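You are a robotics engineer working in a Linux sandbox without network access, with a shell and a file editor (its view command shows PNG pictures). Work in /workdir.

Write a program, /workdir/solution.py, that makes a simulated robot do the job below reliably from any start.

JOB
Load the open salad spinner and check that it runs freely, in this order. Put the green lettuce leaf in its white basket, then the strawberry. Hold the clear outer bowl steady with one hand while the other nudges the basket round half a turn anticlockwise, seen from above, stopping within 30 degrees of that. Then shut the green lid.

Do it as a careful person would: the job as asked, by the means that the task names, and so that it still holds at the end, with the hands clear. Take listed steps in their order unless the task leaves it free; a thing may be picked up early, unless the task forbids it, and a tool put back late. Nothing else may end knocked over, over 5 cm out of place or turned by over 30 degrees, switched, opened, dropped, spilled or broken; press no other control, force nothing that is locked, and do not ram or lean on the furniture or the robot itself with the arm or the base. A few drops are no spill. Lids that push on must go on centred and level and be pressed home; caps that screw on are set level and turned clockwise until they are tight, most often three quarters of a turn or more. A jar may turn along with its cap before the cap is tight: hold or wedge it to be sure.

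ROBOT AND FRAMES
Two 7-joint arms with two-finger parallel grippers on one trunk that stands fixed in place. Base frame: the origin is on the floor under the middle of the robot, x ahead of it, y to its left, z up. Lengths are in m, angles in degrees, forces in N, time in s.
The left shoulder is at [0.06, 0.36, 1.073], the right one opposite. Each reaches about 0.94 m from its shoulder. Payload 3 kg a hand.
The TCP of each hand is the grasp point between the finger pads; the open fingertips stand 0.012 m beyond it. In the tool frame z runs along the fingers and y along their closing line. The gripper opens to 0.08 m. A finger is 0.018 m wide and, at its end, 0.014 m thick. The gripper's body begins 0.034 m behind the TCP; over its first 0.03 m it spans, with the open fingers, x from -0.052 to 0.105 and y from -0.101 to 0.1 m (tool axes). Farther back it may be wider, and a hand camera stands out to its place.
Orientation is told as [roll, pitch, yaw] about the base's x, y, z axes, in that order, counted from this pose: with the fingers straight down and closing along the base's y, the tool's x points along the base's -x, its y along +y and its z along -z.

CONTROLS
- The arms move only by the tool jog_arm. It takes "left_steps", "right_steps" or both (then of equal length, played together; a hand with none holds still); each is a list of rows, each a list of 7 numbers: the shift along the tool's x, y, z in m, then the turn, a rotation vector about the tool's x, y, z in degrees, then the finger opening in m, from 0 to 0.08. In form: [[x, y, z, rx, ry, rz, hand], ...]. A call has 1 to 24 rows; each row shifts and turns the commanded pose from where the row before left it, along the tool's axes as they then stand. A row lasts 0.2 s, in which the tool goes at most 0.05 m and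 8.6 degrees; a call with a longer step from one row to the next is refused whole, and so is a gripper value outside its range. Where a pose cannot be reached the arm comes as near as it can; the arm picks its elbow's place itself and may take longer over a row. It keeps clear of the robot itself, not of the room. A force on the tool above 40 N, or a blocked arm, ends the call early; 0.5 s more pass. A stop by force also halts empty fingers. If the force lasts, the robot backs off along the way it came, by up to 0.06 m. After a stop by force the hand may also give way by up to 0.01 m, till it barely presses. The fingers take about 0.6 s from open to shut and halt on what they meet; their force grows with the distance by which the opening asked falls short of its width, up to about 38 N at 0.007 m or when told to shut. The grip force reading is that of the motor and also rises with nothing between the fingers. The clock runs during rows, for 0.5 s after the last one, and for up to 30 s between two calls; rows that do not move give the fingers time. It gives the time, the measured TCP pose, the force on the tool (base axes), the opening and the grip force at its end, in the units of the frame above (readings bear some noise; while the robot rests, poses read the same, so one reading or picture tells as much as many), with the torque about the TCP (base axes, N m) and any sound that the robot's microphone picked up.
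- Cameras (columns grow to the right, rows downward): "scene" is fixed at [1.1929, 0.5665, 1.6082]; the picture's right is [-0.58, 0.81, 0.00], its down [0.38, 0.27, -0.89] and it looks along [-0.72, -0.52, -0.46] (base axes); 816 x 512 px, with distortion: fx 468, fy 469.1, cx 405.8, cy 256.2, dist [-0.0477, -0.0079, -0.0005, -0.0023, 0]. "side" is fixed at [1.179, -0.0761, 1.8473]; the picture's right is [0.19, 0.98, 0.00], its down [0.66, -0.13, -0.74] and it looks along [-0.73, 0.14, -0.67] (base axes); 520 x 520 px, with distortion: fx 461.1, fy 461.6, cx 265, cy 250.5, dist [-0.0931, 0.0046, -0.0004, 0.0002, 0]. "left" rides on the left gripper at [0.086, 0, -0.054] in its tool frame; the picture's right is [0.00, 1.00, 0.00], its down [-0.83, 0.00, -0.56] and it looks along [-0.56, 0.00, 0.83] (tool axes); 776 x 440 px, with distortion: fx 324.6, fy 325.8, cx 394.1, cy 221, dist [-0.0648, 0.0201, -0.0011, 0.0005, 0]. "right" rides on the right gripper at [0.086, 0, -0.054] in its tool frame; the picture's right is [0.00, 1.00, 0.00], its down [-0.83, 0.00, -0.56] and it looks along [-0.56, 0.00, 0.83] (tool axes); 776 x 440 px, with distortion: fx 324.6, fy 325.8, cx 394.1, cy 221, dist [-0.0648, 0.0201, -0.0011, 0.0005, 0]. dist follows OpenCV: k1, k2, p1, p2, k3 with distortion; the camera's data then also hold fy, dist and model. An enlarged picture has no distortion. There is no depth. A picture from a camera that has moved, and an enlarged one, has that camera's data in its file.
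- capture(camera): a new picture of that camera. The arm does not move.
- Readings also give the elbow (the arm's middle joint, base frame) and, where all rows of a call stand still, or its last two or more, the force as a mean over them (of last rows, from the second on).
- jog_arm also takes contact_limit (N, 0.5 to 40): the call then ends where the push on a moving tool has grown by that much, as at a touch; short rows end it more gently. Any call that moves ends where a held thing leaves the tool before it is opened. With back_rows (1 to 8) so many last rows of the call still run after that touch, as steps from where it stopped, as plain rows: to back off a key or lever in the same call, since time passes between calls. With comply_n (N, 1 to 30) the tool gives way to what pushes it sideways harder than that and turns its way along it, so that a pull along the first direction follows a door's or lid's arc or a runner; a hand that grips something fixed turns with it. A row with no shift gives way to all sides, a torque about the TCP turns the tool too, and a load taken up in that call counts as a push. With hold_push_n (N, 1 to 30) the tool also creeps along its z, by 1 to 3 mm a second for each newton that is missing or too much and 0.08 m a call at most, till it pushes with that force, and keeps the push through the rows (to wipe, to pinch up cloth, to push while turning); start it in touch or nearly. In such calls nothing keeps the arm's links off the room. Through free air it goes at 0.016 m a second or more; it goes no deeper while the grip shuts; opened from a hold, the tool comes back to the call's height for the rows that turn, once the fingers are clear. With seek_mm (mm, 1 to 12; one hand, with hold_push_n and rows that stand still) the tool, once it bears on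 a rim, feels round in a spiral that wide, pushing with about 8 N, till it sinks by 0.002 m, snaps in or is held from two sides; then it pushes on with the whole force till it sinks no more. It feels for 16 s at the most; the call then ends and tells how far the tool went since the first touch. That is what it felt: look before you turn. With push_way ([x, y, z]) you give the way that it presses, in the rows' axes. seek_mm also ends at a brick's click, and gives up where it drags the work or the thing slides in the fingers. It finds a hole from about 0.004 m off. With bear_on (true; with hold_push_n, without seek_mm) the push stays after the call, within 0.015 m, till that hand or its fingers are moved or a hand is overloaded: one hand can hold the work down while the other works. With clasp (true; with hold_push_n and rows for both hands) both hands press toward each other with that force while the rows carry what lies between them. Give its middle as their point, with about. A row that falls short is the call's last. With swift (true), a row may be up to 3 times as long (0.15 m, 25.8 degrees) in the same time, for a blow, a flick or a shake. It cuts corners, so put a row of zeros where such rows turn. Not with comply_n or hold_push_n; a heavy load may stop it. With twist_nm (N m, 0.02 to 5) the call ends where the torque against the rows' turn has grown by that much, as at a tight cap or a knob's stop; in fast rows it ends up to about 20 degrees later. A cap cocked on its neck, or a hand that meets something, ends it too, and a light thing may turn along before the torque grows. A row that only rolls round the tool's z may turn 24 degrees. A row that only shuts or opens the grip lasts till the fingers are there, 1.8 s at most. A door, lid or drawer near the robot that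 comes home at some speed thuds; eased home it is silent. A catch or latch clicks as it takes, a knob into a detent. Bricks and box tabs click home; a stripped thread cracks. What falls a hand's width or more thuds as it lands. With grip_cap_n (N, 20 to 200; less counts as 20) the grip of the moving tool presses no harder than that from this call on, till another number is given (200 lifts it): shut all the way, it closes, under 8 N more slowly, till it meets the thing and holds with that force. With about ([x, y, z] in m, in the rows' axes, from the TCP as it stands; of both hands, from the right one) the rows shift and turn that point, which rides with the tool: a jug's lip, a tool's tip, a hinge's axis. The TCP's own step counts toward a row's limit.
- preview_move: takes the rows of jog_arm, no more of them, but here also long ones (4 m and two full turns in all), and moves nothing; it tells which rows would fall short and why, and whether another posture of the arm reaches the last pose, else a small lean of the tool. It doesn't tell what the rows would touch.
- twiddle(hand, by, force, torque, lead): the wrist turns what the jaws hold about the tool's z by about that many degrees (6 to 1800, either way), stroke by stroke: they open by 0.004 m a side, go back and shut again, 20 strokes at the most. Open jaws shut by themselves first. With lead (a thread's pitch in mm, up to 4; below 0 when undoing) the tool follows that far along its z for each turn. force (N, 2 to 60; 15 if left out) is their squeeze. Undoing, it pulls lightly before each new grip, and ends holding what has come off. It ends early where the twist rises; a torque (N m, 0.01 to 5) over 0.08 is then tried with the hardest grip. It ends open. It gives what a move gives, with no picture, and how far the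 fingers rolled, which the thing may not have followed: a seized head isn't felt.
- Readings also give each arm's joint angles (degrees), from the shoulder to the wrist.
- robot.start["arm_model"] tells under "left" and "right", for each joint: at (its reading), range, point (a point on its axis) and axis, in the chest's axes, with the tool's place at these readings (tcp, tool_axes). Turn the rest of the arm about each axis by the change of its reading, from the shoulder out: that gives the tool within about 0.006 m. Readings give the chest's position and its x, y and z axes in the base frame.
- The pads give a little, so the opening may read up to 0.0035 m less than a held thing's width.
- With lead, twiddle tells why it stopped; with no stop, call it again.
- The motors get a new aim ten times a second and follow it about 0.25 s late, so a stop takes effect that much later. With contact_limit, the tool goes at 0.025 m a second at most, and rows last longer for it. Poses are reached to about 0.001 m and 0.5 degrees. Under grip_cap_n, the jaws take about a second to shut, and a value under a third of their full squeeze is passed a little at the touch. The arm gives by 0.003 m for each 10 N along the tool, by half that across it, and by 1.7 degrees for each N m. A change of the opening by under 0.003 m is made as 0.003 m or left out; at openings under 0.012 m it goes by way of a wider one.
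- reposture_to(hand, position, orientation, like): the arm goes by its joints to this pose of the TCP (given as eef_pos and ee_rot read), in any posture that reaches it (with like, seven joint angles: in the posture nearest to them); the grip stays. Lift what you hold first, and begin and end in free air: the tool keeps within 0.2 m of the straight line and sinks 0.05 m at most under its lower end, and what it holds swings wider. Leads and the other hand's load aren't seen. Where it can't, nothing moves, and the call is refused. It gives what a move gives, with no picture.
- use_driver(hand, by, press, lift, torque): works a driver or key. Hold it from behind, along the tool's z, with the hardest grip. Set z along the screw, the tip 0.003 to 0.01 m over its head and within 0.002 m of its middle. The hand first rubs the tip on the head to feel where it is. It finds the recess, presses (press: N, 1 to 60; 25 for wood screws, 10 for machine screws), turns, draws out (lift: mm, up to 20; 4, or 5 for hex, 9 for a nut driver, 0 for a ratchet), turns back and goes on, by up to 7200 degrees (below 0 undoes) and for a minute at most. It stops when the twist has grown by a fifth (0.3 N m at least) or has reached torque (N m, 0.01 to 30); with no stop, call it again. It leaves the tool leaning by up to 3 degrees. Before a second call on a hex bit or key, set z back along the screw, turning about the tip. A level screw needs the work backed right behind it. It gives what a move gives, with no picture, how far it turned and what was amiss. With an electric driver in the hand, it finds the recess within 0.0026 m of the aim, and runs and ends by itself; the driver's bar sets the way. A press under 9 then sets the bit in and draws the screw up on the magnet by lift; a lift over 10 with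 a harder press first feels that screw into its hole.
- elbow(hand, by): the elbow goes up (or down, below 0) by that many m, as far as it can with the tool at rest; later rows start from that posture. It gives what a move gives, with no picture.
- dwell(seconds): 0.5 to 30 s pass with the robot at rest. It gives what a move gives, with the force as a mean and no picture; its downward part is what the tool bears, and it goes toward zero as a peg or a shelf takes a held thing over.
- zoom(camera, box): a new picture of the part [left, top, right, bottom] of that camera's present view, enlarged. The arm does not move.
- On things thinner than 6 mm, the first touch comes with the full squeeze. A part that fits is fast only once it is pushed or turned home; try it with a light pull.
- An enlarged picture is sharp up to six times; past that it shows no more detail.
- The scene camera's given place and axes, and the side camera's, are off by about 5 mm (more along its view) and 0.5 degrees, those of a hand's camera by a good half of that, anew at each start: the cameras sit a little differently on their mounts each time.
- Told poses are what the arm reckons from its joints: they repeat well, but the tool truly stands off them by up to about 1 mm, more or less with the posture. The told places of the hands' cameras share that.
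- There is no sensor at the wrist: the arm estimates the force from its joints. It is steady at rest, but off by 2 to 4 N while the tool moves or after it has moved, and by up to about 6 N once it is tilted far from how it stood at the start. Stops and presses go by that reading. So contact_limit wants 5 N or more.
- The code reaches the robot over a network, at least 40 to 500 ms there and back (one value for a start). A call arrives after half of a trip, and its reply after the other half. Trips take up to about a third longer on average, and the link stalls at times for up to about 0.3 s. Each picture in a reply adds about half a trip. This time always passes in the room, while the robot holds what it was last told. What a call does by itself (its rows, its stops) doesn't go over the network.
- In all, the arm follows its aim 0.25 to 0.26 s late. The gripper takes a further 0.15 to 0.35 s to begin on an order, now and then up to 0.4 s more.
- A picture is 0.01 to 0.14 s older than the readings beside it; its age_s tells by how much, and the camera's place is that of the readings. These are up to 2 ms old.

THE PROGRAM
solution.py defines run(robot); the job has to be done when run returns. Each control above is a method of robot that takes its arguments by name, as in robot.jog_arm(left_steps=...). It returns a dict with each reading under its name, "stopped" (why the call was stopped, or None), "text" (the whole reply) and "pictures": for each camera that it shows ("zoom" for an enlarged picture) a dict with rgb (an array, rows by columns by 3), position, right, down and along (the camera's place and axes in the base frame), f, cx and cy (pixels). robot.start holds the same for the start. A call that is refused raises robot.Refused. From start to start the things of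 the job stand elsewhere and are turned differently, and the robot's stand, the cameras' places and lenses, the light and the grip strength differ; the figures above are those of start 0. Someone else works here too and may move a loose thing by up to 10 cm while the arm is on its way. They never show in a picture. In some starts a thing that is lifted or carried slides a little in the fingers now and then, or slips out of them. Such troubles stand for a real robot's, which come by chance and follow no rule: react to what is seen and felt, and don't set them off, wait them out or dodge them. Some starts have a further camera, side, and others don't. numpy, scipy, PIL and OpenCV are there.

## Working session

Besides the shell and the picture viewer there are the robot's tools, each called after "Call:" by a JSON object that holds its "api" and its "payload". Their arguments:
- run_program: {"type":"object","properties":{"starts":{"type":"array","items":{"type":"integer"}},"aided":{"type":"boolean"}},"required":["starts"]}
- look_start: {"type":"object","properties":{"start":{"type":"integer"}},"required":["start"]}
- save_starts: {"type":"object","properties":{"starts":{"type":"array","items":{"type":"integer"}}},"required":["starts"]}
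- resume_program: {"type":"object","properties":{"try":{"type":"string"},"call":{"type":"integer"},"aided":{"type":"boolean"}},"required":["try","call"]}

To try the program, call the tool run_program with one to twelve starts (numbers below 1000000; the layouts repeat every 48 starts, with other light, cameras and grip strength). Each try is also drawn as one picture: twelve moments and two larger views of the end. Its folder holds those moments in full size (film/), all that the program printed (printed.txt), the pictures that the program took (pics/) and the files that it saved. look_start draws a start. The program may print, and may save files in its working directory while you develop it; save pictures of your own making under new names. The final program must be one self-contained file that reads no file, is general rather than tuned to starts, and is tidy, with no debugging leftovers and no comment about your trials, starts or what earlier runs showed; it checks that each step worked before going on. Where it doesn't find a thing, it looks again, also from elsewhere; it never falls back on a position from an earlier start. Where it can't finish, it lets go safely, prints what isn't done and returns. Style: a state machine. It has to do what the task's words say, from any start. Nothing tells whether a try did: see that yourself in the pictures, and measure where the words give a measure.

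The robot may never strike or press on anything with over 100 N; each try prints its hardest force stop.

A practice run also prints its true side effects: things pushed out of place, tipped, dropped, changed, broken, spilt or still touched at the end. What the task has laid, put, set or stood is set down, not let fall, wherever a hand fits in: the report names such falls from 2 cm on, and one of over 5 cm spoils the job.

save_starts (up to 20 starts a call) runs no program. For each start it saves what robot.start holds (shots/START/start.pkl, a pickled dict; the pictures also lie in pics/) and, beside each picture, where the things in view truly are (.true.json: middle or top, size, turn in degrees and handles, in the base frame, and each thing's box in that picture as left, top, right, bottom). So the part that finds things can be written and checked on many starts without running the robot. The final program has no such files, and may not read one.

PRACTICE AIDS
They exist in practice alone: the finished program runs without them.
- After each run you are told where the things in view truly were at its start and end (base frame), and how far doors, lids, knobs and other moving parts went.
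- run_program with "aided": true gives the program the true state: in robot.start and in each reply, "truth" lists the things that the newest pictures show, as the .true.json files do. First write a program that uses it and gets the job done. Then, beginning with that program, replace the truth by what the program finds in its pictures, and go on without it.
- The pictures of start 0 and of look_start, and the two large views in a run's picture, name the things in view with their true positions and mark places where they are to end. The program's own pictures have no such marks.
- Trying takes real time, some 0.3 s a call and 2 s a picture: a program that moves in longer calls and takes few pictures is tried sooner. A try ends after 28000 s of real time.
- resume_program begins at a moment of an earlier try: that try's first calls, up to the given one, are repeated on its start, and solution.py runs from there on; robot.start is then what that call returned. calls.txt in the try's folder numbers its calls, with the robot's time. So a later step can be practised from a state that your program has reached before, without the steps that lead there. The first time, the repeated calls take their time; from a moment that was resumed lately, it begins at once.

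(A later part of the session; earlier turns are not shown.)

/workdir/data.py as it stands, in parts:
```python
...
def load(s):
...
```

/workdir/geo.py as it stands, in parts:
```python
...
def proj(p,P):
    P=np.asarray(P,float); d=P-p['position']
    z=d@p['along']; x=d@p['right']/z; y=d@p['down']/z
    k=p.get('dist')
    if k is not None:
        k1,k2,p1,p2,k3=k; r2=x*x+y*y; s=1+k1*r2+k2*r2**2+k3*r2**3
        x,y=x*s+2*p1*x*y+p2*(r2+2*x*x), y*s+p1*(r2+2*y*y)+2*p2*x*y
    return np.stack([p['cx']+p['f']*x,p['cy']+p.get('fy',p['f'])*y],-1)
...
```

```bash
cd /workdir; cat src/a_base.py; cat src/b_vision.py
```

```text
"""Load a salad spinner, turn its basket half a turn while holding the bowl, and shut the lid.

The job is a state machine (class Job).  It rests on a model of the spinner that is fitted to the
pictures, and on a model of the arms with which every move is checked before it is made.
Lengths are in metres and angles in radians, unless a name or a comment says otherwise.
"""
from dataclasses import dataclass, replace

import cv2
import numpy as np
from scipy.ndimage import map_coordinates
from scipy.spatial.transform import Rotation

HANDS = ("left", "right")
X, Y, Z = np.eye(3)
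FINGERS_DOWN = np.diag([-1.0, 1.0, -1.0])
rad = np.radians

# Heights in the base frame and sizes of the things.
COUNTER_Z = 0.900
FLOOR_Z = 0.916                       # the basket's floor
RING_R, RING_Z = 0.1045, 1.0133       # the basket's top ring
RIM_R, RIM_Z = 0.1225, 1.020          # the middle of the bowl's wall, at its rim
HINGE_R, HINGE_Z = 0.135, 1.026
LID_R, LID_HALF, LID_OPEN = 0.125, 0.005, rad(105)
TAB_END, TAB_WIDTH = 0.283, 0.050     # the lid's tab: its end from the hinge, and its width
FINGERTIP, FINGER_HALF = 0.0115, 0.009


@dataclass(frozen=True)
class Food:
    name: str
    length: float
    width: float
    height: float


LEAF = Food("lettuce leaf", 0.088, 0.043, 0.009)
BERRY = Food("strawberry", 0.034, 0.031, 0.029)


class Trouble(Exception):
    """A step did not work as planned."""


# ---------------------------------------------------------------- geometry

def norm(v):
    return np.sqrt(np.einsum("...i,...i->...", v, v))


def unit(v):
    return v / (norm(v)[..., None] + 1e-12)


def wrap(angle):
    return (angle + np.pi) % (2 * np.pi) - np.pi


def heading(angle):
    """The level unit vector at this angle from the base's x."""
    return np.stack([np.cos(angle), np.sin(angle), np.zeros_like(angle)], -1)


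def turn(axis, angle):
    """Rotation matrices about one unit axis."""
    k = np.cross(axis, np.eye(3)).T
    angle = np.asarray(angle)[..., None, None]
    return np.eye(3) + np.sin(angle) * k + (1 - np.cos(angle)) * (k @ k)


def apply(rot, v):
    return np.einsum("...ij,...j->...i", rot, v)


def grid(*axes):
    return np.stack(np.meshgrid(*axes, indexing="ij"), -1).reshape(-1, len(axes))


def to_segment(points, a, b):
    a, way = np.asarray(a), np.subtract(b, a)
    along = np.clip((points - a) @ way / (way @ way), 0, 1)
    return norm(points - a - along[..., None] * way)


def to_box(*excess):
    """Signed distance to a box, from how far a point lies outside it along each axis."""
    outside = np.sqrt(sum(np.maximum(e, 0) ** 2 for e in excess))
    return outside + np.minimum(np.maximum.reduce(excess), 0)


def lid_frame(centre, facing, angle):
    """Hinge point, and the axes from hinge to tab, along the hinge and out of the lid's top."""
    out, angle = heading(facing), np.asarray(angle)[..., None]
    hinge = centre + HINGE_R * out + HINGE_Z * Z
    radial = np.sin(angle) * Z - np.cos(angle) * out
    return hinge, radial, np.cross(out, Z), np.cos(angle) * Z + np.sin(angle) * out


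@dataclass(frozen=True)
class Spinner:
    centre: np.ndarray                # the basket's axis, at z = 0
    facing: float                     # the direction from there to the hinge
    lid: float = LID_OPEN

    def frame(self, angle=None):
        return lid_frame(self.centre, self.facing, self.lid if angle is None else angle)

    def to_bowl(self, points):
        d = points - self.centre
        section = np.stack([np.hypot(d[..., 0], d[..., 1]), d[..., 2]], -1)
        outer = to_segment(section, (0.099, COUNTER_Z), (RIM_R, RIM_Z - 0.003))
        inner = to_segment(section, (0.084, FLOOR_Z), (RING_R, RING_Z - 0.003))
        return np.minimum(outer, inner) - 0.003

    def to_lid(self, points, angle=None):
        """Distance to the lid with its hinge, tab and crank."""
        hinge, *axes = self.frame(angle)
        r, s, n = (np.einsum("...i,...i->...", points - hinge, axis) for axis in axes)
        s, from_middle = np.abs(s), np.hypot(r - HINGE_R, s)
        return np.minimum.reduce([
            to_box(from_middle - LID_R, np.abs(n) - LID_HALF - 0.001),
            to_box(np.abs(r - HINGE_R) - (TAB_END - HINGE_R), s - TAB_WIDTH / 2, np.abs(n) - LID_HALF),
            to_box(np.hypot(r, n) - 0.018, s - 0.033),
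            to_box(np.abs(r - 0.11) - 0.048, s - 0.022, np.abs(n - 0.017) - 0.016),
            to_box(np.hypot(r - 0.075, s) - 0.018, np.abs(n - 0.05) - 0.05)])

    def outlines(self):
        """Point sets whose hulls cover the opaque green parts, with some room to spare."""
        hinge, *axes = self.frame()
        a = np.linspace(0, 2 * np.pi, 24)
        disc = np.c_[HINGE_R + (LID_R + 0.008) * np.cos(a), (LID_R + 0.008) * np.sin(a), 0 * a]
        parts = (np.r_[disc + 0.012 * Z, disc - 0.012 * Z],
                 grid((0.25, TAB_END + 0.012), (-0.036, 0.036), (-0.014, 0.014)),
                 grid((-0.034, 0.02), (-0.042, 0.042), (-0.024, 0.024)))
        return [hinge + part @ np.array(axes) for part in parts]


# ---------------------------------------------------------------- vision

# Where the dark pad meets the light finger, on the open finger at +y (tool frame).
PAD_EDGES = np.array([[[0.0062, 0.05074, 0.0072], [0.0062, 0.05082, -0.0036]],
                      [[0.0062, 0.04724, -0.0068], [0.0062, 0.04224, -0.0118]]])


class View:
    """One picture with its camera and the colour maps drawn from it."""

    def __init__(self, picture, shift=0.0, fixed=False):
        self.position = np.asarray(picture["position"]) + shift
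        self.axes = np.array([picture[k] for k in ("right", "down", "along")])
        self.focal = np.array([picture["f"], picture.get("fy", picture["f"])])
        self.middle = np.array([picture["cx"], picture["cy"]])
        self.dist = np.array(picture.get("dist", np.zeros(5)), float)
        self.fixed = fixed
        self.rgb = cv2.GaussianBlur(np.asarray(picture["rgb"], np.float32), (0, 0), 0.7)
        hue, saturation, value = cv2.split(cv2.cvtColor(self.rgb, cv2.COLOR_RGB2HSV))
        self.light = np.log(self.rgb.min(2) + 15)
        self.green = (np.clip((32 - np.abs(hue - 94)) / 6, 0, 1) * np.clip((saturation - 0.2) / 0.12, 0, 1)
                      * np.clip((value - 35) / 20, 0, 1))
        self.leafy = (np.abs(hue - 88) < 26) & (saturation > 0.3) & (value > 70)
        self.red = ((hue < 9) | (hue > 340)) & (saturation > 0.5) & (value > 50)

    def project(self, points):
        """Pixel places of points; those out of the lens's field land far outside the picture."""
        d = (points - self.position) @ self.axes.T
        depth = np.maximum(d[..., 2], 1e-3)
        x, y = d[..., 0] / depth, d[..., 1] / depth
        r2 = np.minimum(x * x + y * y, 2.5)
        k1, k2, p1, p2, k3 = self.dist
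        scale = 1 + r2 * (k1 + r2 * (k2 + r2 * k3))
        inside = r2 < 2.5
        bent = np.stack([x * scale + inside * (2 * p1 * x * y + p2 * (r2 + 2 * x * x)),
                         y * scale + inside * (2 * p2 * x * y + p1 * (r2 + 2 * y * y))], -1)
        return np.clip(self.middle + self.focal * bent, -2e4, 2e4)

    def rays(self, pixels):
        """Directions through pixels, of unit depth."""
        matrix = np.array([[self.focal[0], 0, self.middle[0]], [0, self.focal[1], self.middle[1]], [0, 0, 1]])
        flat = cv2.undistortPoints(np.asarray(pixels, float).reshape(-1, 1, 2), matrix, self.dist)[:, 0]
        return np.c_[flat, np.ones(len(flat))] @ self.axes

    def shows(self, pixels):
        return ((pixels > 1) & (pixels < np.array(self.light.shape[::-1]) - 2)).all(-1)

    @staticmethod
    def sample(image, pixels):
        return map_coordinates(image, [pixels[..., 1], pixels[..., 0]], output=np.float32, order=1, mode="nearest")

    def across(self, points, tangents):
        """Pixel places of points on a curve, and the curve's unit normals in the picture."""
        pixels = self.project(points)
        way = unit(self.project(points + 1e-3 * tangents) - pixels)
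        return pixels, np.stack([way[..., 1], -way[..., 0]], -1)

    def pixels_for(self, size, points):
        return np.maximum(size * self.focal[0] / norm(points - self.position), 1.5)[..., None]


def climb(score, start, spans, rounds, count=7):
    """The best point of score, by ever finer grids round the best one so far."""
    best, spans = np.array(start, float), np.array(spans, float)
    for _ in range(rounds):
        tried = best + grid(*(np.linspace(-s, s, count) for s in spans))
        values = score(tried)
        best, spans = tried[np.argmax(values)], spans * 3 / count
    return best, values.max()


def mount_error(picture, position, rot):
    """How far a hand's camera sits from its told place (tool axes), from the look of the open fingers."""
    view = View(picture)
    along = np.linspace(0, 1, 10)[:, None, None]
    edge = (PAD_EDGES[:, 0] + along * np.diff(PAD_EDGES, axis=1)[:, 0]).reshape(-1, 3)
    way = np.tile(unit(np.diff(PAD_EDGES, axis=1)[:, 0]), (10, 1))
    points, tangents = (np.r_[v, v * (1, -1, 1)] for v in (edge, way))
    side = np.sign(points[:, 1:2])

    def score(shifts):
        pixels, normal = view.across(position + (points - shifts[:, None]) @ rot.T, tangents @ rot.T)
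        step = (view.sample(view.light, pixels + 1.2 * side * normal)
                - view.sample(view.light, pixels - 1.2 * side * normal))
        return np.tanh(step / 0.6).mean(1)

    rough, _ = climb(score, np.zeros(3), [0.009] * 3, 1, count=31)
    shift, value = climb(score, rough, [0.0008] * 3, 3)
    return shift if value > 0.45 else np.zeros(3)


def ring_score(view, centres, width=0.0038):
    """How well a thin white ring shows round each of these axes."""
    a = np.linspace(0, 2 * np.pi, 72, endpoint=False)
    points = centres[:, None] + RING_R * heading(a) + RING_Z * Z
    pixels, normal = view.across(points, heading(a + np.pi / 2))
    aside = normal * view.pixels_for(width, points)
    on, before, after = (view.sample(view.light, pixels + k * aside) for k in (0, -1, 1))
    return (np.tanh((on - np.maximum(before, after)) / 0.25).clip(0) * view.shows(pixels)).mean(1)


def lid_score(view, centres, facings, angles, width=0.004):
    """How well the edge of a green disc shows, for each of these places of the lid."""
    hinge, radial, lateral, top = (v[..., None, :] for v in lid_frame(centres, facings, angles))
    a = np.linspace(0.25, 2 * np.pi - 0.25, 48)[:, None]
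    middle, out = hinge + HINGE_R * radial, np.cos(a) * radial + np.sin(a) * lateral
    sight = middle + LID_R * out - view.position
    face = -np.sign((sight * out).sum(-1) * (sight * top).sum(-1))[..., None]
    points = middle + LID_R * out + face * LID_HALF * top
    pixels, normal = view.across(points, np.cos(a) * lateral - np.sin(a) * radial)
    normal *= np.sign(((pixels - view.project(middle)) * normal).sum(-1))[..., None]
    score = 0
    for k in (0.5, 1.0):
        aside = k * normal * view.pixels_for(width, points)
        score = score + view.sample(view.green, pixels - aside) - view.sample(view.green, pixels + aside)
    return (score / 2 * view.shows(pixels)).mean(-1)


def fit_spinner(views, guess, span, swing):
    """The spinner's place near a guess that suits the pictures best, and its score."""
    def score(tried, width):
        centres = tried * (1, 1, 0)
        return sum((0.5 if view.fixed else 1.0) * (lid_score(view, centres, tried[:, 2], guess.lid, width)
                                                   + 2 * ring_score(view, centres)) for view in views)

    best, _ = climb(lambda t: score(t, span / 2), [*guess.centre[:2], guess.facing], [span, span, swing], 2)
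    best, value = climb(lambda t: score(t, 0.004), best, [span / 3, span / 3, swing / 3], 3)
    return Spinner(best * (1, 1, 0), wrap(best[2]), guess.lid), value


def find_spinner(views):
    """Search the whole workspace for the open spinner.  Gives it with its score."""
    hinge, radial, _, _ = lid_frame(np.zeros(3), 0.0, LID_OPEN)
    setback, _, height = hinge + HINGE_R * radial
    middles = grid(np.arange(0.1, 1.2, 0.02), np.arange(-1.0, 1.0, 0.02), [height])
    votes = sum(view.sample(view.green, view.project(middles)) * view.shows(view.project(middles)) for view in views)
    middles = middles[votes >= min(0.5 * votes.max(), 1.5)][:1500]
    facings = np.tile(np.linspace(-np.pi, np.pi, 30, endpoint=False), len(middles))
    centres = np.repeat(middles, 30, 0) * (1, 1, 0) - setback * heading(facings)
    scores = sum(lid_score(view, centres, facings, LID_OPEN, 0.025) for view in views)
    fits = []
    for _ in range(4):
        i = np.argmax(scores)
        fits.append(fit_spinner(views, Spinner(centres[i], facings[i]), 0.03, rad(10)))
        scores[norm(centres - centres[i]) < 0.06] = -np.inf
    return max(fits, key=lambda fit: fit[1])


def centre_on_ring(view, spinner):
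    """The basket's axis from a close picture, or None where the ring does not show well."""
    score = lambda tried: ring_score(view, np.c_[tried, np.zeros(len(tried))])
    rough, _ = climb(score, spinner.centre[:2], [0.018] * 2, 1, count=25)
    best, value = climb(score, rough, [0.002] * 2, 3)
    return np.r_[best, 0] if value > 0.15 else None


@dataclass(frozen=True)
class Sighting:
    position: np.ndarray
    axis: float                       # the direction of the thing's length
    weight: float


def hidden_by_lid(view, spinner):
    mask = np.zeros(view.light.shape, np.uint8)
    for part in spinner.outlines():
        part = part[(part - view.position) @ view.axes[2] > 0.01]
        if len(part) > 2:
            cv2.fillConvexPoly(mask, cv2.convexHull(view.project(part).astype(np.int32)), 1)
    return mask > 0


def sightings(view, food, spinner, ground=COUNTER_Z):
    """Patches of the picture that have this food's colour, and about its size if they lie on the ground."""
    hidden = hidden_by_lid(view, spinner)
    mask = (view.leafy & ~hidden if food is LEAF else view.red).astype(np.uint8)
    mask = cv2.morphologyEx(cv2.morphologyEx(mask, cv2.MORPH_CLOSE, np.ones((3, 3))), cv2.MORPH_OPEN, np.ones((2, 2)))
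    count, labels, stats, _ = cv2.connectedComponentsWithStats(mask)
    near_lid = cv2.dilate(hidden.astype(np.uint8), np.ones((3, 3))) > 0
    found = []
    for label in np.flatnonzero(stats[:, cv2.CC_STAT_AREA] >= 20)[1:]:
        rows, columns = np.nonzero(labels == label)
        pixels = np.c_[columns, rows] - 0.5
        rays = view.rays(pixels)
        if unit(rays)[:, 2].max() > -0.05:
            continue
        depth = (ground + food.height / 2 - view.position[2]) / rays[:, 2]
        if food is LEAF:
            points = view.position + depth[:, None] * rays
            position = np.average(points, 0, depth ** 3)
            spread, axes = np.linalg.eigh(np.cov(points[:, :2].T, aweights=depth ** 3))
            misfit = np.log(4 * np.sqrt(spread + 1e-9) / (food.width, food.length)) / (0.35, 0.25)
            axis = np.arctan2(axes[1, 1], axes[0, 1])
        else:
            solid = norm(rays) ** -3 / view.focal.prod()
            sight = unit(np.average(unit(rays), 0, solid))
            distance = (ground + food.height / 2 - view.position[2]) / sight[2]
            position, axis = view.position + distance * sight, 0.0
            outline = 4 * np.sqrt(np.linalg.eigvalsh(np.cov(unit(rays).T))[1:] + 1e-9)
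            sizes = np.r_[2 * np.sqrt(solid.sum() / np.pi), outline] * distance
            misfit = np.log(sizes / (0.029, 0.027, 0.032)) / 0.3
        cut = near_lid[rows, columns].any() or not view.shows(pixels).all()
        weight = np.exp(-0.5 * (misfit ** 2).sum()) * (0.5 if cut else 1.0)
        if weight > 0.02 and position[0] > 0.1 and norm(position[:2]) < 1.25:
            found.append(Sighting(position, axis, weight))
    return found


def find_food(views, food, spinner):
    """The place on the counter where most pictures agree that the food lies, or None."""
    seen = [(s, view) for view in views for s in sightings(view, food, spinner)]
    best = None
    for one, _ in seen:
        group = [(s, view) for s, view in seen if norm(s.position - one.position) < 0.04]
        support = sum(s.weight for s, _ in group) + 0.3 * (len({id(view) for _, view in group}) - 1)
        if support > 0.3 and (best is None or support > best.weight):
            trust = np.array([s.weight * ((view.position - s.position)[2] / norm(view.position - s.position) ** 2) ** 2
                              * (0.3 if view.fixed else 1.0) for s, view in group])
            axis = np.angle(trust @ np.exp(2j * np.array([s.axis for s, _ in group]))) / 2
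            best = Sighting(np.average([s.position for s, _ in group], 0, trust), axis, support)
    return best
```

```bash
cd /workdir; cat devlib.py; cat data.py; cat t3.py; cat t5.py; cat t10.py
```

```text
import numpy as np, pickle
from scipy.spatial.transform import Rotation as Rot
R0=np.diag([-1.,1,-1])
def ori(rpy): return Rot.from_euler('xyz',rpy,degrees=True).as_matrix()@R0
def rot(axis,deg): a=np.array(axis,float); return Rot.from_rotvec(a/np.linalg.norm(a)*np.radians(deg)).as_matrix()
class Dev:
    def __init__(s,robot):
        s.r=robot; s.last=robot.start; s.shots=[]; s.log=[]; s.g={h:robot.start[h+'_finger_gap'] for h in('left','right')}
    def pose(s,h): return np.array(s.last[h+'_eef_pos']),ori(s.last[h+'_ee_rot'])
    def show(s,h,tag=''):
        r=s.last; print(tag,h,'t',r['time_s'],r[h+'_eef_pos'],r[h+'_ee_rot'],'F',r[h+'_wrist_force'],'gap',r[h+'_finger_gap'],r[h+'_grasp_force'],r['stopped'] or '', *[l for l in r['text'].split('\n') if 'sound' in l or 'hear' in l])
    def path(s,h,poses,g=None,step=0.04,astep=8,tag='',quiet=False,**kw):
        if g is not None: s.g[h]=g
        p0,Ra=s.pose(h); rows=[]
        for p,R in poses:
            p=np.array(p,float); rv=Rot.from_matrix(Ra.T@R).as_rotvec()
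            n=int(max(np.linalg.norm(p-p0)/step,np.degrees(np.linalg.norm(rv))/astep))+1
            for i in range(n):
                Ri=Ra@Rot.from_rotvec(rv*i/n).as_matrix()
                rows.append([float(x) for x in [*(Ri.T@(p-p0)/n),*np.degrees(rv/n),s.g[h]]])
            p0,Ra=p,R
        for i in range(0,len(rows),24):
            b=s.last; s.last=s.r.jog_arm(**{h+'_steps':rows[i:i+24]},**kw); s.log.append((h,b,rows[i:i+24],s.last))
            if s.last['stopped']: break
        if not quiet: s.show(h,tag)
        return s.last
    def go(s,h,p,R=None,g=None,**kw):
        return s.path(h,[(p,s.pose(h)[1] if R is None else R)],g,**kw)
    def grip(s,h,g,**kw):
        s.g[h]=g; s.last=s.r.jog_arm(**{h+'_steps':[[0,0,0,0,0,0,g]]*4},**kw); s.show(h,'grip %.4f'%g)
    def dwell(s,h,t=0.5): s.last=s.r.dwell(seconds=t); s.show(h,'dwell')
    def cap(s,c):
        r=s.r.capture(camera=c); s.shots.append((c,r,s.last)); return r
    def zoom(s,c,b):
        r=s.r.zoom(camera=c,box=b); s.shots.append(('zoom',r,s.last)); return r
    def truth(s,c='scene',names=None):
        r=s.cap(c); th={t['name']+('T' if 'top' in t else ''):t for t in r['truth']}
        print('   truth',{k.replace('salad spinner','sp'):(t.get('now') if 'now' in t else (t.get('centre'),t.get('yaw'),t.get('tilt'))) for k,t in th.items() if 'top' not in t and('salad' in k or 'leaf' in k or 'straw' in k)})
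        return th
    def save(s,f='explore.pkl'):
        strip=lambda r:{k:v for k,v in r.items() if k!='pictures'}
        pickle.dump(dict(shots=[(c,r,strip(l)) for c,r,l in s.shots],log=[(h,strip(b),r,strip(a)) for h,b,r,a in s.log],start=strip(s.r.start)),open(f,'wb'))
import pickle,json,glob,numpy as np
def load(s):
    d=pickle.load(open(f'/workdir/shots/{s}/start.pkl','rb')); th={}
    for f in glob.glob(f'/workdir/shots/{s}/pics/*.true.json'):
        for t in json.load(open(f))['things']:
            th[t['name']+('T' if 'top' in t else '')]=t
    pv=np.array(th['salad spinner lid']['pivot']); c=np.array(th['salad spinner basket']['pivot'])
    T=dict(c=c[:2],hinge=np.arctan2(*(pv-c)[1::-1]),leaf=np.array(th['lettuce leaf']['centre']),leaf_yaw=th['lettuce leaf']['yaw'],
           berry=np.array(th['strawberry']['centre']),berry_yaw=th['strawberry']['yaw'])
    return d,T
import pickle,numpy as np
from devlib import *
D=pickle.load(open('runs/004_start0/explore.pkl','rb'))
M=D['start']['arm_model']; chest=np.array(D['start']['chest position'])
def fk(h,q):
    m=M[h]; R=np.eye(3); t=np.zeros(3); P=[];A=[]
    for j in range(7):
        p=np.array(m['point'][j]); a=np.array(m['axis'][j]); a/=np.linalg.norm(a)
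        P.append(R@p+t+chest); A.append(R@a)
        Rj=Rot.from_rotvec(a*np.radians(q[j]-m['at'][j])).as_matrix()
        t=t+R@(p-Rj@p); R=R@Rj
    return R@np.array(m['tcp'])+t+chest, R@np.array(m['tool_axes']).T,np.array(P),np.array(A)
def ik(h,q,p,R,W=np.ones(7)):
    for _ in range(6):
        pp,RR,P,A=fk(h,q); e=np.r_[p-pp,Rot.from_matrix(R@RR.T).as_rotvec()]
        J=np.vstack([np.cross(A,pp-P).T,A.T])*W
        q=q+np.degrees(W*(J.T@np.linalg.solve(J@J.T+1e-4*np.eye(6),e)))
    return q
if __name__=='__main__':
  np.set_printoptions(precision=1,suppress=True,linewidth=200)
  for h in M:
    print(h,fk(h,np.zeros(7))[2].round(4).tolist(),fk(h,np.zeros(7))[3].round(2).tolist(),fk(h,np.zeros(7))[0].round(4),fk(h,np.zeros(7))[1].round(2).tolist())
  for f in ['runs/004_start0/explore.pkl']:
    for h,b,rows,a in D['log']:
        q=np.array(b[h+'_joint angles']); p,R=fk(h,q)[:2]
        if len(rows)<3: continue
        for r in rows:
            p=p+R@r[:3]; R=R@Rot.from_rotvec(np.radians(r[3:6])).as_matrix(); q=ik(h,q,p,R)
        qa=np.array(a[h+'_joint angles'])
        print(h,len(rows),qa,q-qa,(fk(h,qa)[0]-a[h+'_eef_pos'])*1000)
import numpy as np
from scipy.spatial.transform import Rotation as Rot
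from scipy.optimize import minimize
def boxpts(lo,hi,s=0.003):
    g=[np.linspace(a,b,max(2,int((b-a)/s)+1)) for a,b in zip(lo,hi)]
    G=np.stack(np.meshgrid(*g,indexing='ij'),-1).reshape(-1,3)
    return G[((G==lo)|(G==hi)).sum(1)>=1]
body=boxpts([-.018,-.102,-.115],[.018,.102,-.034],.004)
body=body[(np.abs(body[:,1])-.096)+(body[:,2]+.034)<=0.0001+0.0]
body[:,0]*=1+np.clip((-body[:,2]-.05)/.05,0,1)*0.7*(1-np.clip(np.abs(body[:,1])/.1,0,1))
box=boxpts([-.052,-.016,-.083],[-.029,.016,-.046],.005)
cam=boxpts([-.013,-.013,-.013],[.013,.013,.013],.005)@Rot.from_euler('y',-34,degrees=True).as_matrix().T+[.092,0,-.068]
a=np.linspace(0,6.28,40); l7=np.vstack([np.c_[.045*np.cos(a),.045*np.sin(a),np.full(40,z)] for z in np.arange(-.2,-.11,.01)])
fing=np.vstack([boxpts([-.009,s*.03-.008,-.034],[.009,s*.03+.008,.012],.008) for s in(1,-1)])
H=np.vstack([body,box,cam,l7,fing])
def seg(p,a,b):
    a=np.array(a);b=np.array(b); t=np.clip((p-a)@(b-a)/((b-a)@(b-a)),0,1); return np.linalg.norm(p-a-t[...,None]*(b-a),axis=-1)
def clear(P):
    r=np.hypot(P[...,0],P[...,1]); p=np.stack([r,P[...,2]],-1)
    d=np.minimum(seg(p,[.084,.916],[.104,1.011])-.0025,seg(p,[.100,.9],[.1225,1.0177])-.0025)
    return np.minimum(d,P[...,2]-.916+.002).min(-1)
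def pose(rx,ry): return np.diag([-1.,1,-1])@Rot.from_rotvec([rx,ry,0],degrees=True).as_matrix()
def lowest(R,xy,m):
    zs=np.arange(1.01,.92,-.002); P=H@R.T+[*xy,0]
    P=P[P[:,2]+.92<1.03]
    for z in zs:
        c=clear(P+[0,0,z])
        if c<m: return z+ (m-c)*0.7
    return z
if __name__=='__main__':
  for m in (0.004,):
    for rx in (0,15,20,25,30,35):
        for ry in (0,-10,-20,-30,-40):
            R=pose(rx,ry)
            b=min((lowest(R,(x,y),m),x,y) for x in np.arange(-.04,.061,.02) for y in np.arange(-.06,.061,.015))
            r=minimize(lambda v:lowest(R,v,m),b[1:],method='Nelder-Mead',options=dict(initial_simplex=np.array(b[1:])+[[0,0],[.008,0],[0,.008]],xatol=5e-4,fatol=2e-4))
            print(m,rx,ry,r.x.round(4),'tcp z %.4f'%r.fun,'item z %.4f'%(r.fun+R[2,2]*.006),'toolz',R[:,2].round(2),flush=True)
import sys,time
exec(open('src/a_base.py').read()+open('src/b_vision.py').read())
from data import load
from devlib import ori
for s in range(24):
    d,T=load(s); t0=time.time(); views={}
    for c,p in d['pictures'].items():
        if c in HANDS:
            R=ori(d[c+'_ee_rot']); e=mount_error(p,np.array(d[c+'_eef_pos']),R); views[c]=View(p,R@e)
        else: views[c]=View(p,fixed=True)
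    t1=time.time(); out=[]
    for names in (['scene','left','right'],['scene']):
        V=[views[n] for n in names]
        sp,val=find_spinner(V); out.append('sp %s %.1f sc %.2f'%(((sp.centre[:2]-T['c'])*1000).round(),np.degrees(wrap(sp.facing-T['hinge'])),val))
        if len(names)==1: continue
        t2=time.time()
        for f,k in((LEAF,'leaf'),(BERRY,'berry')):
            b=find_food(V,f,sp)
            false=[(n,round(x.weight,2)) for n in views for x in sightings(views[n],f,sp) if norm(x.position-T[k])>.04]
            out.append('%s NONE'%k if b is None else '%s %s %s w %.1f %s'%(k,((b.position-T[k])[:2]*1000).round(),round(np.degrees(wrap(2*(b.axis-rad(T['leaf_yaw']+90))))/2) if f is LEAF else '',b.weight,[(n,float(w)) for n,w in false] or ''))
    print(s,' | '.join(out),'t %.1f %.1f'%(t1-t0,t2-t1),flush=True)
```

View /workdir/start0/pics/000_scene.png

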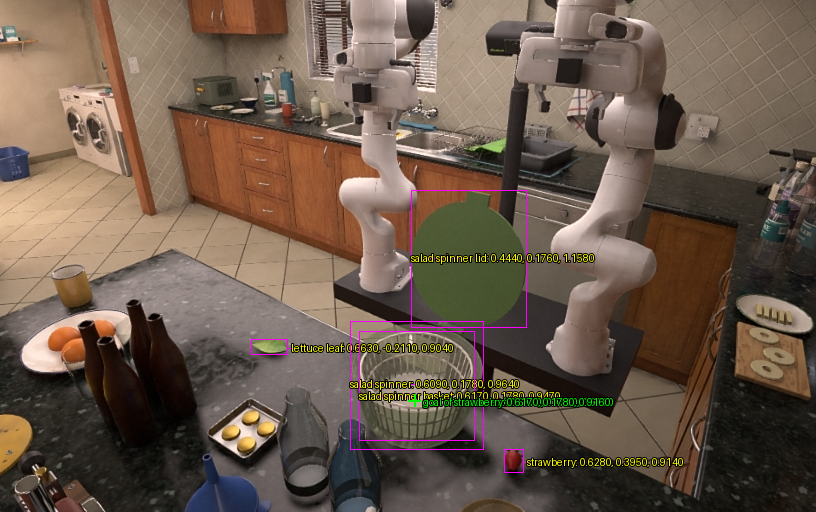

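View /workdir/start0/pics/000_side.png

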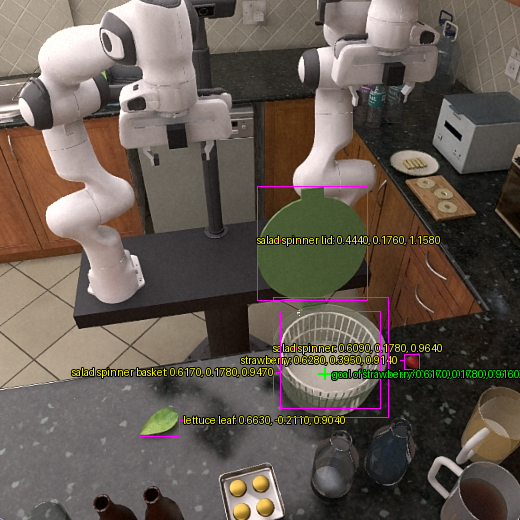

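```bash
cd /workdir; cat exp.py; python -c "
from data import load
import numpy as np
for s in range(24):
    d,T=load(s)
    print(s,list(d['pictures']),T['c'].round(3),'hinge %4.0f'%np.degrees(T['hinge']),'leaf',T['leaf'][:2].round(2),T['leaf_yaw'],'berry',T['berry'][:2].round(2),T['berry_yaw'],'L',np.round(d['left_eef_pos'],2),'R',np.round(d['right_eef_pos'],2))
d,T=load(0); print(d['arm_model']); print(d.keys())
"; cat runs/006_start1/printed.txt | head -60
```

```text
def run(robot):
    d=Dev(robot)
    try: body(d,robot)
    finally: d.save()
def body(d,robot):
    th={t['name']:t for t in robot.start['truth']}
    pv=np.array(th['salad spinner lid']['pivot']); c=np.array(th['salad spinner basket']['pivot'])
    u=c-pv; u[2]=0; u/=np.linalg.norm(u); Z=np.array([0,0,1.])
    d.go('right',[0.35,-0.40,1.40],ori([0,0,0]))
    def at(a,r,n): ar=np.radians(a); return pv+r*(np.cos(ar)*u+np.sin(ar)*Z)+n*(-np.sin(ar)*u+np.cos(ar)*Z)
    p=at(105,0.262,0.05)
    d.go('left',[p[0],p[1],1.40],ori([0,0,0]),g=0.0)
    d.go('left',p+[0,0,0.024],ori([0,0,0])); d.dwell('left'); d.cap('left')
    for a in [104,100,95,90,85,80,70,60,50,40,30,20,10,5,2,0,-1]:
        d.go('left',at(a,0.262,0.006)-u*0.009*(a>3)+[0,0,0.012],ori([0,0,0]),step=0.008,tag=f'lid {a}',contact_limit=25)
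        r=d.cap('scene'); t={t['name']:t for t in r['truth']}; print('    ',t['salad spinner lid']['now'],t['salad spinner']['centre'],t['salad spinner']['yaw'],t['salad spinner']['tilt'], d.last['text'].split('chest axes')[1][50:])
        if t['salad spinner lid']['now']<1 and a>10: break
    d.go('left',d.pose('left')[0]+[0,0,0.12]); d.truth()
    for p in ([c[0],c[1]+0.22,0.96],[c[0],c[1]-0.05,1.06]):
        try:
            d.last=robot.reposture_to(hand='left',position=[float(x) for x in p],orientation=[0,0,0]); d.show('left','repost')
        except robot.Refused as e: print('refused',e)
        d.truth()
0 ['scene', 'right', 'left', 'side'] [0.617 0.178] hinge -180 leaf [ 0.66 -0.21] 22.0 berry [0.63 0.4 ] 106.0 L [0.37 0.32 1.47] R [ 0.4  -0.09  1.4 ]
1 ['scene', 'right', 'left', 'side'] [0.706 0.12 ] hinge    0 leaf [ 0.64 -0.22] -78.0 berry [0.54 0.18] -139.0 L [0.28 0.19 1.49] R [ 0.38 -0.14  1.42]
2 ['scene', 'right', 'left', 'side'] [0.653 0.162] hinge -154 leaf [ 0.54 -0.35] -79.0 berry [0.58 0.39] 49.0 L [0.41 0.25 1.44] R [ 0.33 -0.04  1.4 ]
3 ['scene', 'right', 'left', 'side'] [ 0.718 -0.092] hinge  -83 leaf [ 0.79 -0.5 ] 25.0 berry [0.75 0.12] 75.0 L [0.33 0.06 1.43] R [ 0.32 -0.25  1.47]
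4 ['scene', 'right', 'left', 'side'] [0.681 0.028] hinge  171 leaf [ 0.77 -0.31] 139.0 berry [0.59 0.3 ] -34.0 L [0.32 0.11 1.47] R [ 0.44 -0.21  1.4 ]
5 ['scene', 'right', 'left', 'side'] [0.633 0.054] hinge  -16 leaf [ 0.54 -0.17] -31.0 berry [0.8  0.34] 140.0 L [0.41 0.25 1.43] R [ 0.4 -0.1  1.4]
6 ['scene', 'right', 'left', 'side'] [ 0.623 -0.04 ] hinge  -99 leaf [ 0.75 -0.28] -88.0 berry [0.54 0.24] -175.0 L [0.45 0.17 1.4 ] R [ 0.45 -0.18  1.4 ]
7 ['scene', 'right', 'left', 'side'] [0.807 0.116] hinge  172 leaf [ 0.68 -0.42] -78.0 berry [0.79 0.4 ] 125.0 L [0.29 0.17 1.48] R [ 0.4 -0.1  1.4]
8 ['scene', 'right', 'left', 'side'] [0.669 0.039] hinge -101 leaf [ 0.56 -0.33] 147.0 berry [0.62 0.52] 170.0 L [0.44 0.19 1.4 ] R [ 0.32 -0.1   1.44]
9 ['scene', 'right', 'left', 'side'] [0.726 0.035] hinge   51 leaf [ 0.71 -0.29] -170.0 berry [0.58 0.4 ] 37.0 L [0.3  0.14 1.47] R [ 0.4 -0.1  1.4]
10 ['scene', 'right', 'left', 'side'] [ 0.649 -0.029] hinge  128 leaf [ 0.55 -0.31] 113.0 berry [0.52 0.23] 103.0 L [0.32 0.09 1.45] R [ 0.44 -0.2   1.4 ]
11 ['scene', 'right', 'left', 'side'] [ 0.632 -0.023] hinge -179 leaf [ 0.68 -0.37] 23.0 berry [0.55 0.16] 70.0 L [0.32 0.09 1.45] R [ 0.41 -0.25  1.4 ]
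12 ['scene', 'right', 'left', 'side'] [0.663 0.057] hinge -171 leaf [ 0.78 -0.22] 149.0 berry [0.73 0.33] 82.0 L [0.29 0.17 1.47] R [ 0.4  -0.09  1.4 ]
13 ['scene', 'right', 'left', 'side'] [ 0.781 -0.065] hinge  -87 leaf [ 0.8  -0.26] 96.0 berry [0.68 0.2 ] 88.0 L [0.31 0.13 1.48] R [ 0.3  -0.15  1.49]
14 ['scene', 'right', 'left', 'side'] [0.614 0.11 ] hinge -176 leaf [ 0.55 -0.16] 94.0 berry [0.73 0.31] 108.0 L [0.27 0.21 1.49] R [ 0.32 -0.1   1.47]
15 ['scene', 'right', 'left', 'side'] [0.627 0.016] hinge   93 leaf [ 0.62 -0.22] 60.0 berry [0.6  0.36] 158.0 L [0.38 0.15 1.43] R [ 0.31 -0.13  1.46]
16 ['scene', 'right', 'left', 'side'] [0.625 0.033] hinge   19 leaf [ 0.56 -0.19] 109.0 berry [0.75 0.44] -116.0 L [0.5  0.27 1.4 ] R [ 0.45 -0.17  1.4 ]
17 ['scene', 'right', 'left', 'side'] [0.725 0.033] hinge   72 leaf [ 0.56 -0.28] 68.0 berry [0.94 0.3 ] 102.0 L [0.39 0.14 1.43] R [ 0.32 -0.09  1.44]
18 ['scene', 'right', 'left', 'side'] [0.452 0.463] hinge  109 leaf [0.71 0.29] -121.0 berry [0.32 0.73] -48.0 L [0.18 0.28 1.51] R [0.33 0.06 1.42]
19 ['scene', 'right', 'left', 'side'] [ 0.703 -0.113] hinge  171 leaf [ 0.73 -0.33] -152.0 berry [0.89 0.34] -41.0 L [0.32 0.1  1.45] R [ 0.35 -0.21  1.45]
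20 ['scene', 'right', 'left', 'side'] [ 0.704 -0.051] hinge   98 leaf [ 0.76 -0.45] 159.0 berry [0.67 0.47] 149.0 L [0.32 0.1  1.47] R [ 0.45 -0.19  1.4 ]
21 ['scene', 'right', 'left', 'side'] [0.655 0.193] hinge   99 leaf [ 0.73 -0.27] -46.0 berry [0.74 0.41] 150.0 L [0.28 0.19 1.48] R [ 0.33 -0.07  1.44]
22 ['scene', 'right', 'left', 'side'] [0.715 0.134] hinge   57 leaf [ 0.6  -0.27] -91.0 berry [0.68 0.4 ] 176.0 L [0.39 0.28 1.43] R [ 0.32 -0.09  1.46]
23 ['scene', 'right', 'left', 'side'] [0.598 0.02 ] hinge    0 leaf [ 0.57 -0.24] -113.0 berry [0.71 0.45] 84.0 L [0.31 0.14 1.46] R [ 0.39 -0.13  1.4 ]
{'left': {'at': [2.46, -23.68, 3.21, 80.04, 1.59, 123.55, 6.34], 'range': [[-164.0, 164.0], [-99.0, 99.0], [-164.0, 164.0], [6.0, 174.0], [-164.0, 164.0], [-33.0, 179.0], [-209.0, 119.0]], 'point': [[0.06, 0.36, 0.0], [0.06, 0.36, 0.0], [-0.0668, 0.3654, 0.2894], [0.0084, 0.3576, 0.3225], [0.2808, 0.3255, 0.6036], [0.2808, 0.3255, 0.6036], [0.3683, 0.3158, 0.4967]], 'axis': [[0.0, 0.0, -1.0], [0.0429, 0.9991, 0.0], [0.4012, -0.0172, -0.9158], [0.0941, 0.9953, 0.0225], [-0.828, 0.0908, -0.5533], [0.1094, 0.994, -0.0006], [-0.0007, 0.0007, 1.0]], 'slides': [False, False, False, False, False, False, False], 'tcp': [0.3684, 0.3157, 0.3967], 'tool_axes': [[-1.0, -0.0011, -0.0007], [-0.0011, 1.0, -0.0007], [0.0007, -0.0007, -1.0]]}, 'right': {'at': [29.12, -11.88, 7.73, 81.89, 1.7, 110.03, 37.15], 'range': [[-164.0, 164.0], [-99.0, 99.0], [-164.0, 164.0], [6.0, 174.0], [-164.0, 164.0], [-33.0, 179.0], [-209.0, 119.0]], 'point': [[0.06, -0.36, 0.0], [0.06, -0.36, 0.0], [0.0031, -0.3917, 0.3092], [0.0676, -0.3431, 0.3261], [0.3313, -0.1395, 0.5342], [0.3313, -0.1395, 0.5342], [0.4011, -0.0864, 0.4269]], 'axis': [[0.0, 0.0, 1.0], [-0.4866, 0.8736, 0.0], [-0.1799, -0.1002, 0.9786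], [-0.5971, 0.8017, -0.0277], [0.7486, 0.5693, 0.34], [-0.6054, 0.7959, 0.0002], [-0.0022, -0.0014, -1.0]], 'slides': [False, False, False, False, False, False, False], 'tcp': [0.4009, -0.0865, 0.3269], 'tool_axes': [[-1.0, -0.0019, 0.0022], [-0.0019, 1.0, -0.0014], [-0.0022, -0.0014, -1.0]]}}
dict_keys(['stopped', 'text', 'time_s', 'left_eef_pos', 'left_ee_rot', 'left_wrist_force', 'left_torque', 'left_finger_gap', 'left_grasp_force', 'left_joint angles', 'left_elbow', 'right_eef_pos', 'right_ee_rot', 'right_wrist_force', 'right_torque', 'right_finger_gap', 'right_grasp_force', 'right_joint angles', 'right_elbow', 'chest position', 'chest axes', 'pictures', 'arm_model'])
 left t 2.2 [0.3495, 0.4, 1.3493] [-0.1, 0.3, -0.1] F [-0.4, 0.2, 0.4] gap 0.08 0.0 
 right t 5.5 [0.5795, -0.2235, 1.0798] [0.0, -0.1, 12.2] F [0.5, 1.0, 0.9] gap 0.08 0.0 
 right t 7.9 [0.6378, -0.2223, 0.9601] [-0.1, 0.1, 12.1] F [-0.6, 0.4, -0.4] gap 0.0699 0.0 
 right t 10.2 [0.6363, -0.2234, 0.9135] [-0.1, 0.0, 12.1] F [-0.7, 0.3, 0.3] gap 0.0699 0.1 
grip 0.0500 right t 13.1 [0.6362, -0.2235, 0.9137] [-0.1, 0.0, 11.6] F [-0.4, 0.8, 0.8] gap 0.0499 0.1 
grip 0.0460 right t 14.8 [0.6362, -0.2235, 0.9137] [-0.1, 0.0, 11.6] F [-0.3, 0.7, 0.6] gap 0.0461 0.0 
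grip 0.0430 right t 16.6 [0.6362, -0.2235, 0.9137] [-0.1, 0.0, 11.6] F [-0.4, 0.8, 0.7] gap 0.0429 0.1 
grip 0.0400 right t 18.3 [0.6362, -0.2235, 0.9137] [-0.1, 0.0, 11.6] F [-0.2, 0.7, 0.8] gap 0.0406 1.6 
grip 0.0370 right t 20.5 [0.6362, -0.2235, 0.9137] [-0.1, 0.0, 11.6] F [-0.4, 0.7, 0.7] gap 0.0391 5.8 
 right t 23.1 [0.6373, -0.2235, 1.0804] [-0.1, 0.1, 11.6] F [0.4, -0.6, -0.1] gap 0.0391 5.2 
   truth {'lettuce leaf': ([0.638, -0.223, 1.071], -78.0, 0), 'strawberry': ([0.541, 0.183, 0.914], -139.0, 0), 'sp': ([0.714, 0.12, 0.964], -90.0, 0), 'sp basket': 0.0, 'sp lid': 105.0}
 right t 28.3 [0.686, 0.1001, 1.0807] [-0.1, -10.1, 12.2] F [0.5, 0.1, -0.7] gap 0.0391 5.6 
 right t 30.5 [0.685, 0.1011, 1.0144] [-0.1, -10.1, 12.2] F [0.2, 1.4, -1.6] gap 0.0391 5.5 
   truth {'lettuce leaf': ([0.687, 0.101, 1.006], -77.0, 10), 'strawberry': ([0.541, 0.183, 0.914], -139.0, 0), 'sp': ([0.714, 0.12, 0.964], -90.0, 0), 'sp basket': 0.0, 'sp lid': 105.0, 'sp crank': 0.0}
grip 0.0700 right t 33.4 [0.6851, 0.1011, 1.0145] [-0.1, -10.1, 12.2] F [0.2, 1.4, -1.4] gap 0.0702 0.1 
   truth {'lettuce leaf': ([0.689, 0.102, 0.92], -78.0, 0), 'strawberry': ([0.541, 0.183, 0.914], -139.0, 0), 'sp': ([0.714, 0.12, 0.964], -90.0, 0), 'sp basket': -0.0, 'sp lid': 105.0, 'sp crank': -0.0}
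 right t 35.6 [0.686, 0.099, 1.0992] [-0.1, -10.0, 12.2] F [-0.4, 0.3, -1.7] gap 0.0702 0.0 
 right t 39.8 [0.4502, -0.2996, 1.2497] [0.4, -0.1, 0.0] F [1.2, -0.3, -0.9] gap 0.0702 0.0 
 left t 42.6 [0.4806, 0.2199, 1.0806] [-0.1, 0.0, -48.9] F [1.1, 0.5, 0.7] gap 0.08 0.0 
 left t 45.6 [0.4501, 0.2004, 0.9998] [0.2, -0.2, 0.1] F [-0.5, 1.8, 1.1] gap 0.08 0.1 
 left t 48.5 [0.4701, 0.1826, 0.9604] [0.0, -35.0, -0.1] F [-0.8, 3.6, 0.8] gap 0.06 0.1 
 left t 51.1 [0.5375, 0.1827, 0.9185] [0.0, -35.0, -0.2] F [0.2, 0.6, 0.2] gap 0.06 0.1 
grip 0.0380 left t 53.9 [0.5374, 0.1826, 0.9186] [0.0, -35.0, -0.2] F [0.1, 0.5, 0.2] gap 0.038 0.0 
grip 0.0340 left t 55.8 [0.5374, 0.1826, 0.9187] [0.0, -35.0, -0.2] F [0.1, 0.6, 0.2] gap 0.0339 0.1 
grip 0.0310 left t 57.5 [0.5374, 0.1826, 0.9186] [0.0, -35.0, -0.2] F [0.1, 0.7, 0.4] gap 0.0319 1.8 
grip 0.0280 left t 59.7 [0.5374, 0.1826, 0.9186] [0.0, -35.0, -0.2] F [-0.1, 0.7, 0.3] gap 0.0302 6.4 
grip 0.0250 left t 61.7 [0.5374, 0.1826, 0.9186] [0.0, -35.0, -0.2] F [0.2, 0.9, 0.2] gap 0.029 10.2 
grip 0.0000 left t 63.7 [0.5374, 0.1826, 0.9186] [0.0, -35.0, -0.2] F [0.1, 0.6, 0.2] gap 0.0226 17.8 
 left t 66.4 [0.4997, 0.1832, 1.0797] [0.0, -34.8, -0.2] F [-0.5, 1.5, -1.6] gap 0.0209 18.1 
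   truth {'lettuce leaf': ([0.689, 0.102, 0.92], -78.0, 0), 'strawberry': ([0.504, 0.185, 1.076], -135.0, 1), 'sp': ([0.714, 0.12, 0.964], -90.0, 0), 'sp basket': -0.0, 'sp lid': 105.0, 'sp crank': -0.0}
 left t 69.8 [0.7063, 0.1214, 1.0817] [-0.1, -0.2, 0.0] F [0.0, 2.0, 1.0] gap 0.0209 18.3 
 left t 71.5 [0.7065, 0.1197, 0.9902] [-0.1, -0.4, 0.1] F [-0.6, 1.1, 0.3] gap 0.0209 17.9 
   truth {'lettuce leaf': ([0.689, 0.102, 0.92], -78.0, 0), 'strawberry': ([0.707, 0.121, 0.985], -129.0, 35), 'sp': ([0.714, 0.12, 0.964], -90.0, 0), 'sp basket': -0.0, 'sp lid': 105.0, 'sp crank': -0.0}
grip 0.0500 left t 74.4 [0.7064, 0.1197, 0.9901] [-0.1, -0.3, 0.1] F [-0.5, 1.4, 0.2] gap 0.0499 0.0 
   truth {'lettuce leaf': ([0.689, 0.102, 0.92], -78.0, 0), 'strawberry': ([0.704, 0.101, 0.938], -162.0, 94), 'sp': ([0.714, 0.12, 0.964], -90.0, 0), 'sp basket': -0.0, 'sp lid': 105.0, 'sp crank': -0.0}
 left t 77.0 [0.6861, 0.1197, 1.1489] [-0.1, -0.3, 0.0] F [0.0, 1.2, 1.0] gap 0.0499 0.1 
```

```bash
cd /workdir; python -c "
import json
d=json.load(open('shots/12/pics/000_scene.true.json'))
for t in d['things']: print({k:v for k,v in t.items() if k!='box'})
" | cut -c1-330; ls shots/12/pics; cat geo.py; python -c "import scipy,numpy,cv2;print(scipy.__version__,numpy.__version__,cv2.__version__)"
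```

```text
{'name': 'lettuce leaf', 'centre': [0.776, -0.225, 0.904], 'size': [0.044, 0.09, 0.009], 'yaw': 149.0, 'tilt': 0, 'foot_top_z': [0.9, 0.909]}
{'name': 'salad spinner basket', 'top': [0.663, 0.057, 0.916], 'size': [0.12, 0.12], 'yaw': 99.0}
{'name': 'strawberry', 'centre': [0.733, 0.329, 0.914], 'size': [0.03, 0.034, 0.029], 'yaw': 82.0, 'tilt': 0, 'foot_top_z': [0.9, 0.929]}
{'name': 'salad spinner', 'centre': [0.656, 0.056, 0.964], 'size': [0.25, 0.265, 0.128], 'yaw': 99.0, 'tilt': 0, 'foot_top_z': [0.9, 1.028]}
{'name': 'salad spinner basket', 'centre': [0.663, 0.057, 0.947], 'moves': 'turns', 'axis': [0.0, 0.0, 1.0], 'pivot': [0.663, 0.057, 0.92], 'now': -0.0, 'shut_open': [0.0, 360.0]}
{'name': 'salad spinner lid', 'centre': [0.492, 0.031, 1.158], 'handles': [[0.46, 0.026, 1.29]], 'moves': 'turns', 'axis': [0.15, -0.99, 0.0], 'pivot': [0.53, 0.036, 1.026], 'now': 105.0, 'shut_open': [0.0, 105.0]}
{'name': 'salad spinner crank', 'centre': [0.457, 0.025, 1.103], 'handles': [[0.444, 0.023, 1.08]], 'moves': 'turns', 'axis': [0.95, 0.15, 0.26], 'pivot': [0.476, 0.028, 1.151], 'now': -0.0, 'shut_open': [0.0, 360.0]}
000_left.json
000_left.png
000_left.true.json
000_right.json
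000_right.png
000_right.true.json
000_scene.json
000_scene.png
000_scene.true.json
000_side.json
000_side.png
000_side.true.json
import numpy as np, cv2
def proj(p,P):
    P=np.asarray(P,float); d=P-p['position']
    z=d@p['along']; x=d@p['right']/z; y=d@p['down']/z
    k=p.get('dist')
    if k is not None:
        k1,k2,p1,p2,k3=k; r2=x*x+y*y; s=1+k1*r2+k2*r2**2+k3*r2**3
        x,y=x*s+2*p1*x*y+p2*(r2+2*x*x), y*s+p1*(r2+2*y*y)+2*p2*x*y
    return np.stack([p['cx']+p['f']*x,p['cy']+p.get('fy',p['f'])*y],-1)
def ray(p,uv):
    uv=np.asarray(uv,float).reshape(-1,1,2)
    K=np.array([[p['f'],0,p['cx']],[0,p.get('fy',p['f']),p['cy']],[0,0,1.]])
    k=p.get('dist'); k=np.zeros(5) if k is None else np.array(k,float)
    n=cv2.undistortPointsIter(uv,K,k,None,None,(3,30,1e-9)).reshape(-1,2)
    d=n[:,:1]*p['right']+n[:,1:]*p['down']+p['along']
    return d/np.linalg.norm(d,axis=1,keepdims=True)
def onz(p,uv,z):
    d=ray(p,uv); return p['position']+d*((z-p['position'][2])/d[:,2])[:,None]
def circ(c,r,z,n=120):
    a=np.linspace(0,2*np.pi,n); return np.c_[c[0]+r*np.cos(a),c[1]+r*np.sin(a),np.full(n,z)]
def draw(im,p,P,col,s=1,dots=True):
    uv=(proj(p,P)+0.5)*s-0.5
    for u in uv:
        if np.all(np.abs(u)<5000): cv2.circle(im,(int(round(u[0]*8)),int(round(u[1]*8))),6,col,-1,cv2.LINE_AA,3)
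1.16.1 2.3.5 4.12.0
```

```bash
cd /workdir; cat > t11.py <<'E'
import numpy as np,cv2
from data import load
from geo import proj
ims=[]
xs=np.arange(1.2,0.3,-0.0025); ys=np.arange(0.8,-0.7,-0.0025)
for s in range(24):
    d,T=load(s); p={k:(np.array(v) if isinstance(v,list) else v) for k,v in d['pictures']['side'].items()}
    P=np.stack([*np.meshgrid(xs,ys,indexing='ij'),np.full((len(xs),len(ys)),0.9)],-1)
    uv=proj(p,P).astype(np.float32)
    im=cv2.remap(np.ascontiguousarray(p['rgb'][...,::-1]),uv[...,0],uv[...,1],cv2.INTER_LINEAR)
    im=cv2.resize(im,None,fx=0.65,fy=0.65,interpolation=cv2.INTER_AREA)
    cv2.putText(im,str(s),(5,20),0,0.7,(0,255,255),2); ims.append(im)
cv2.imwrite('tmp/top.png',np.vstack([np.hstack(ims[i:i+4]) for i in range(0,24,4)]))
E
python t11.py
```

```text
(no output)
```

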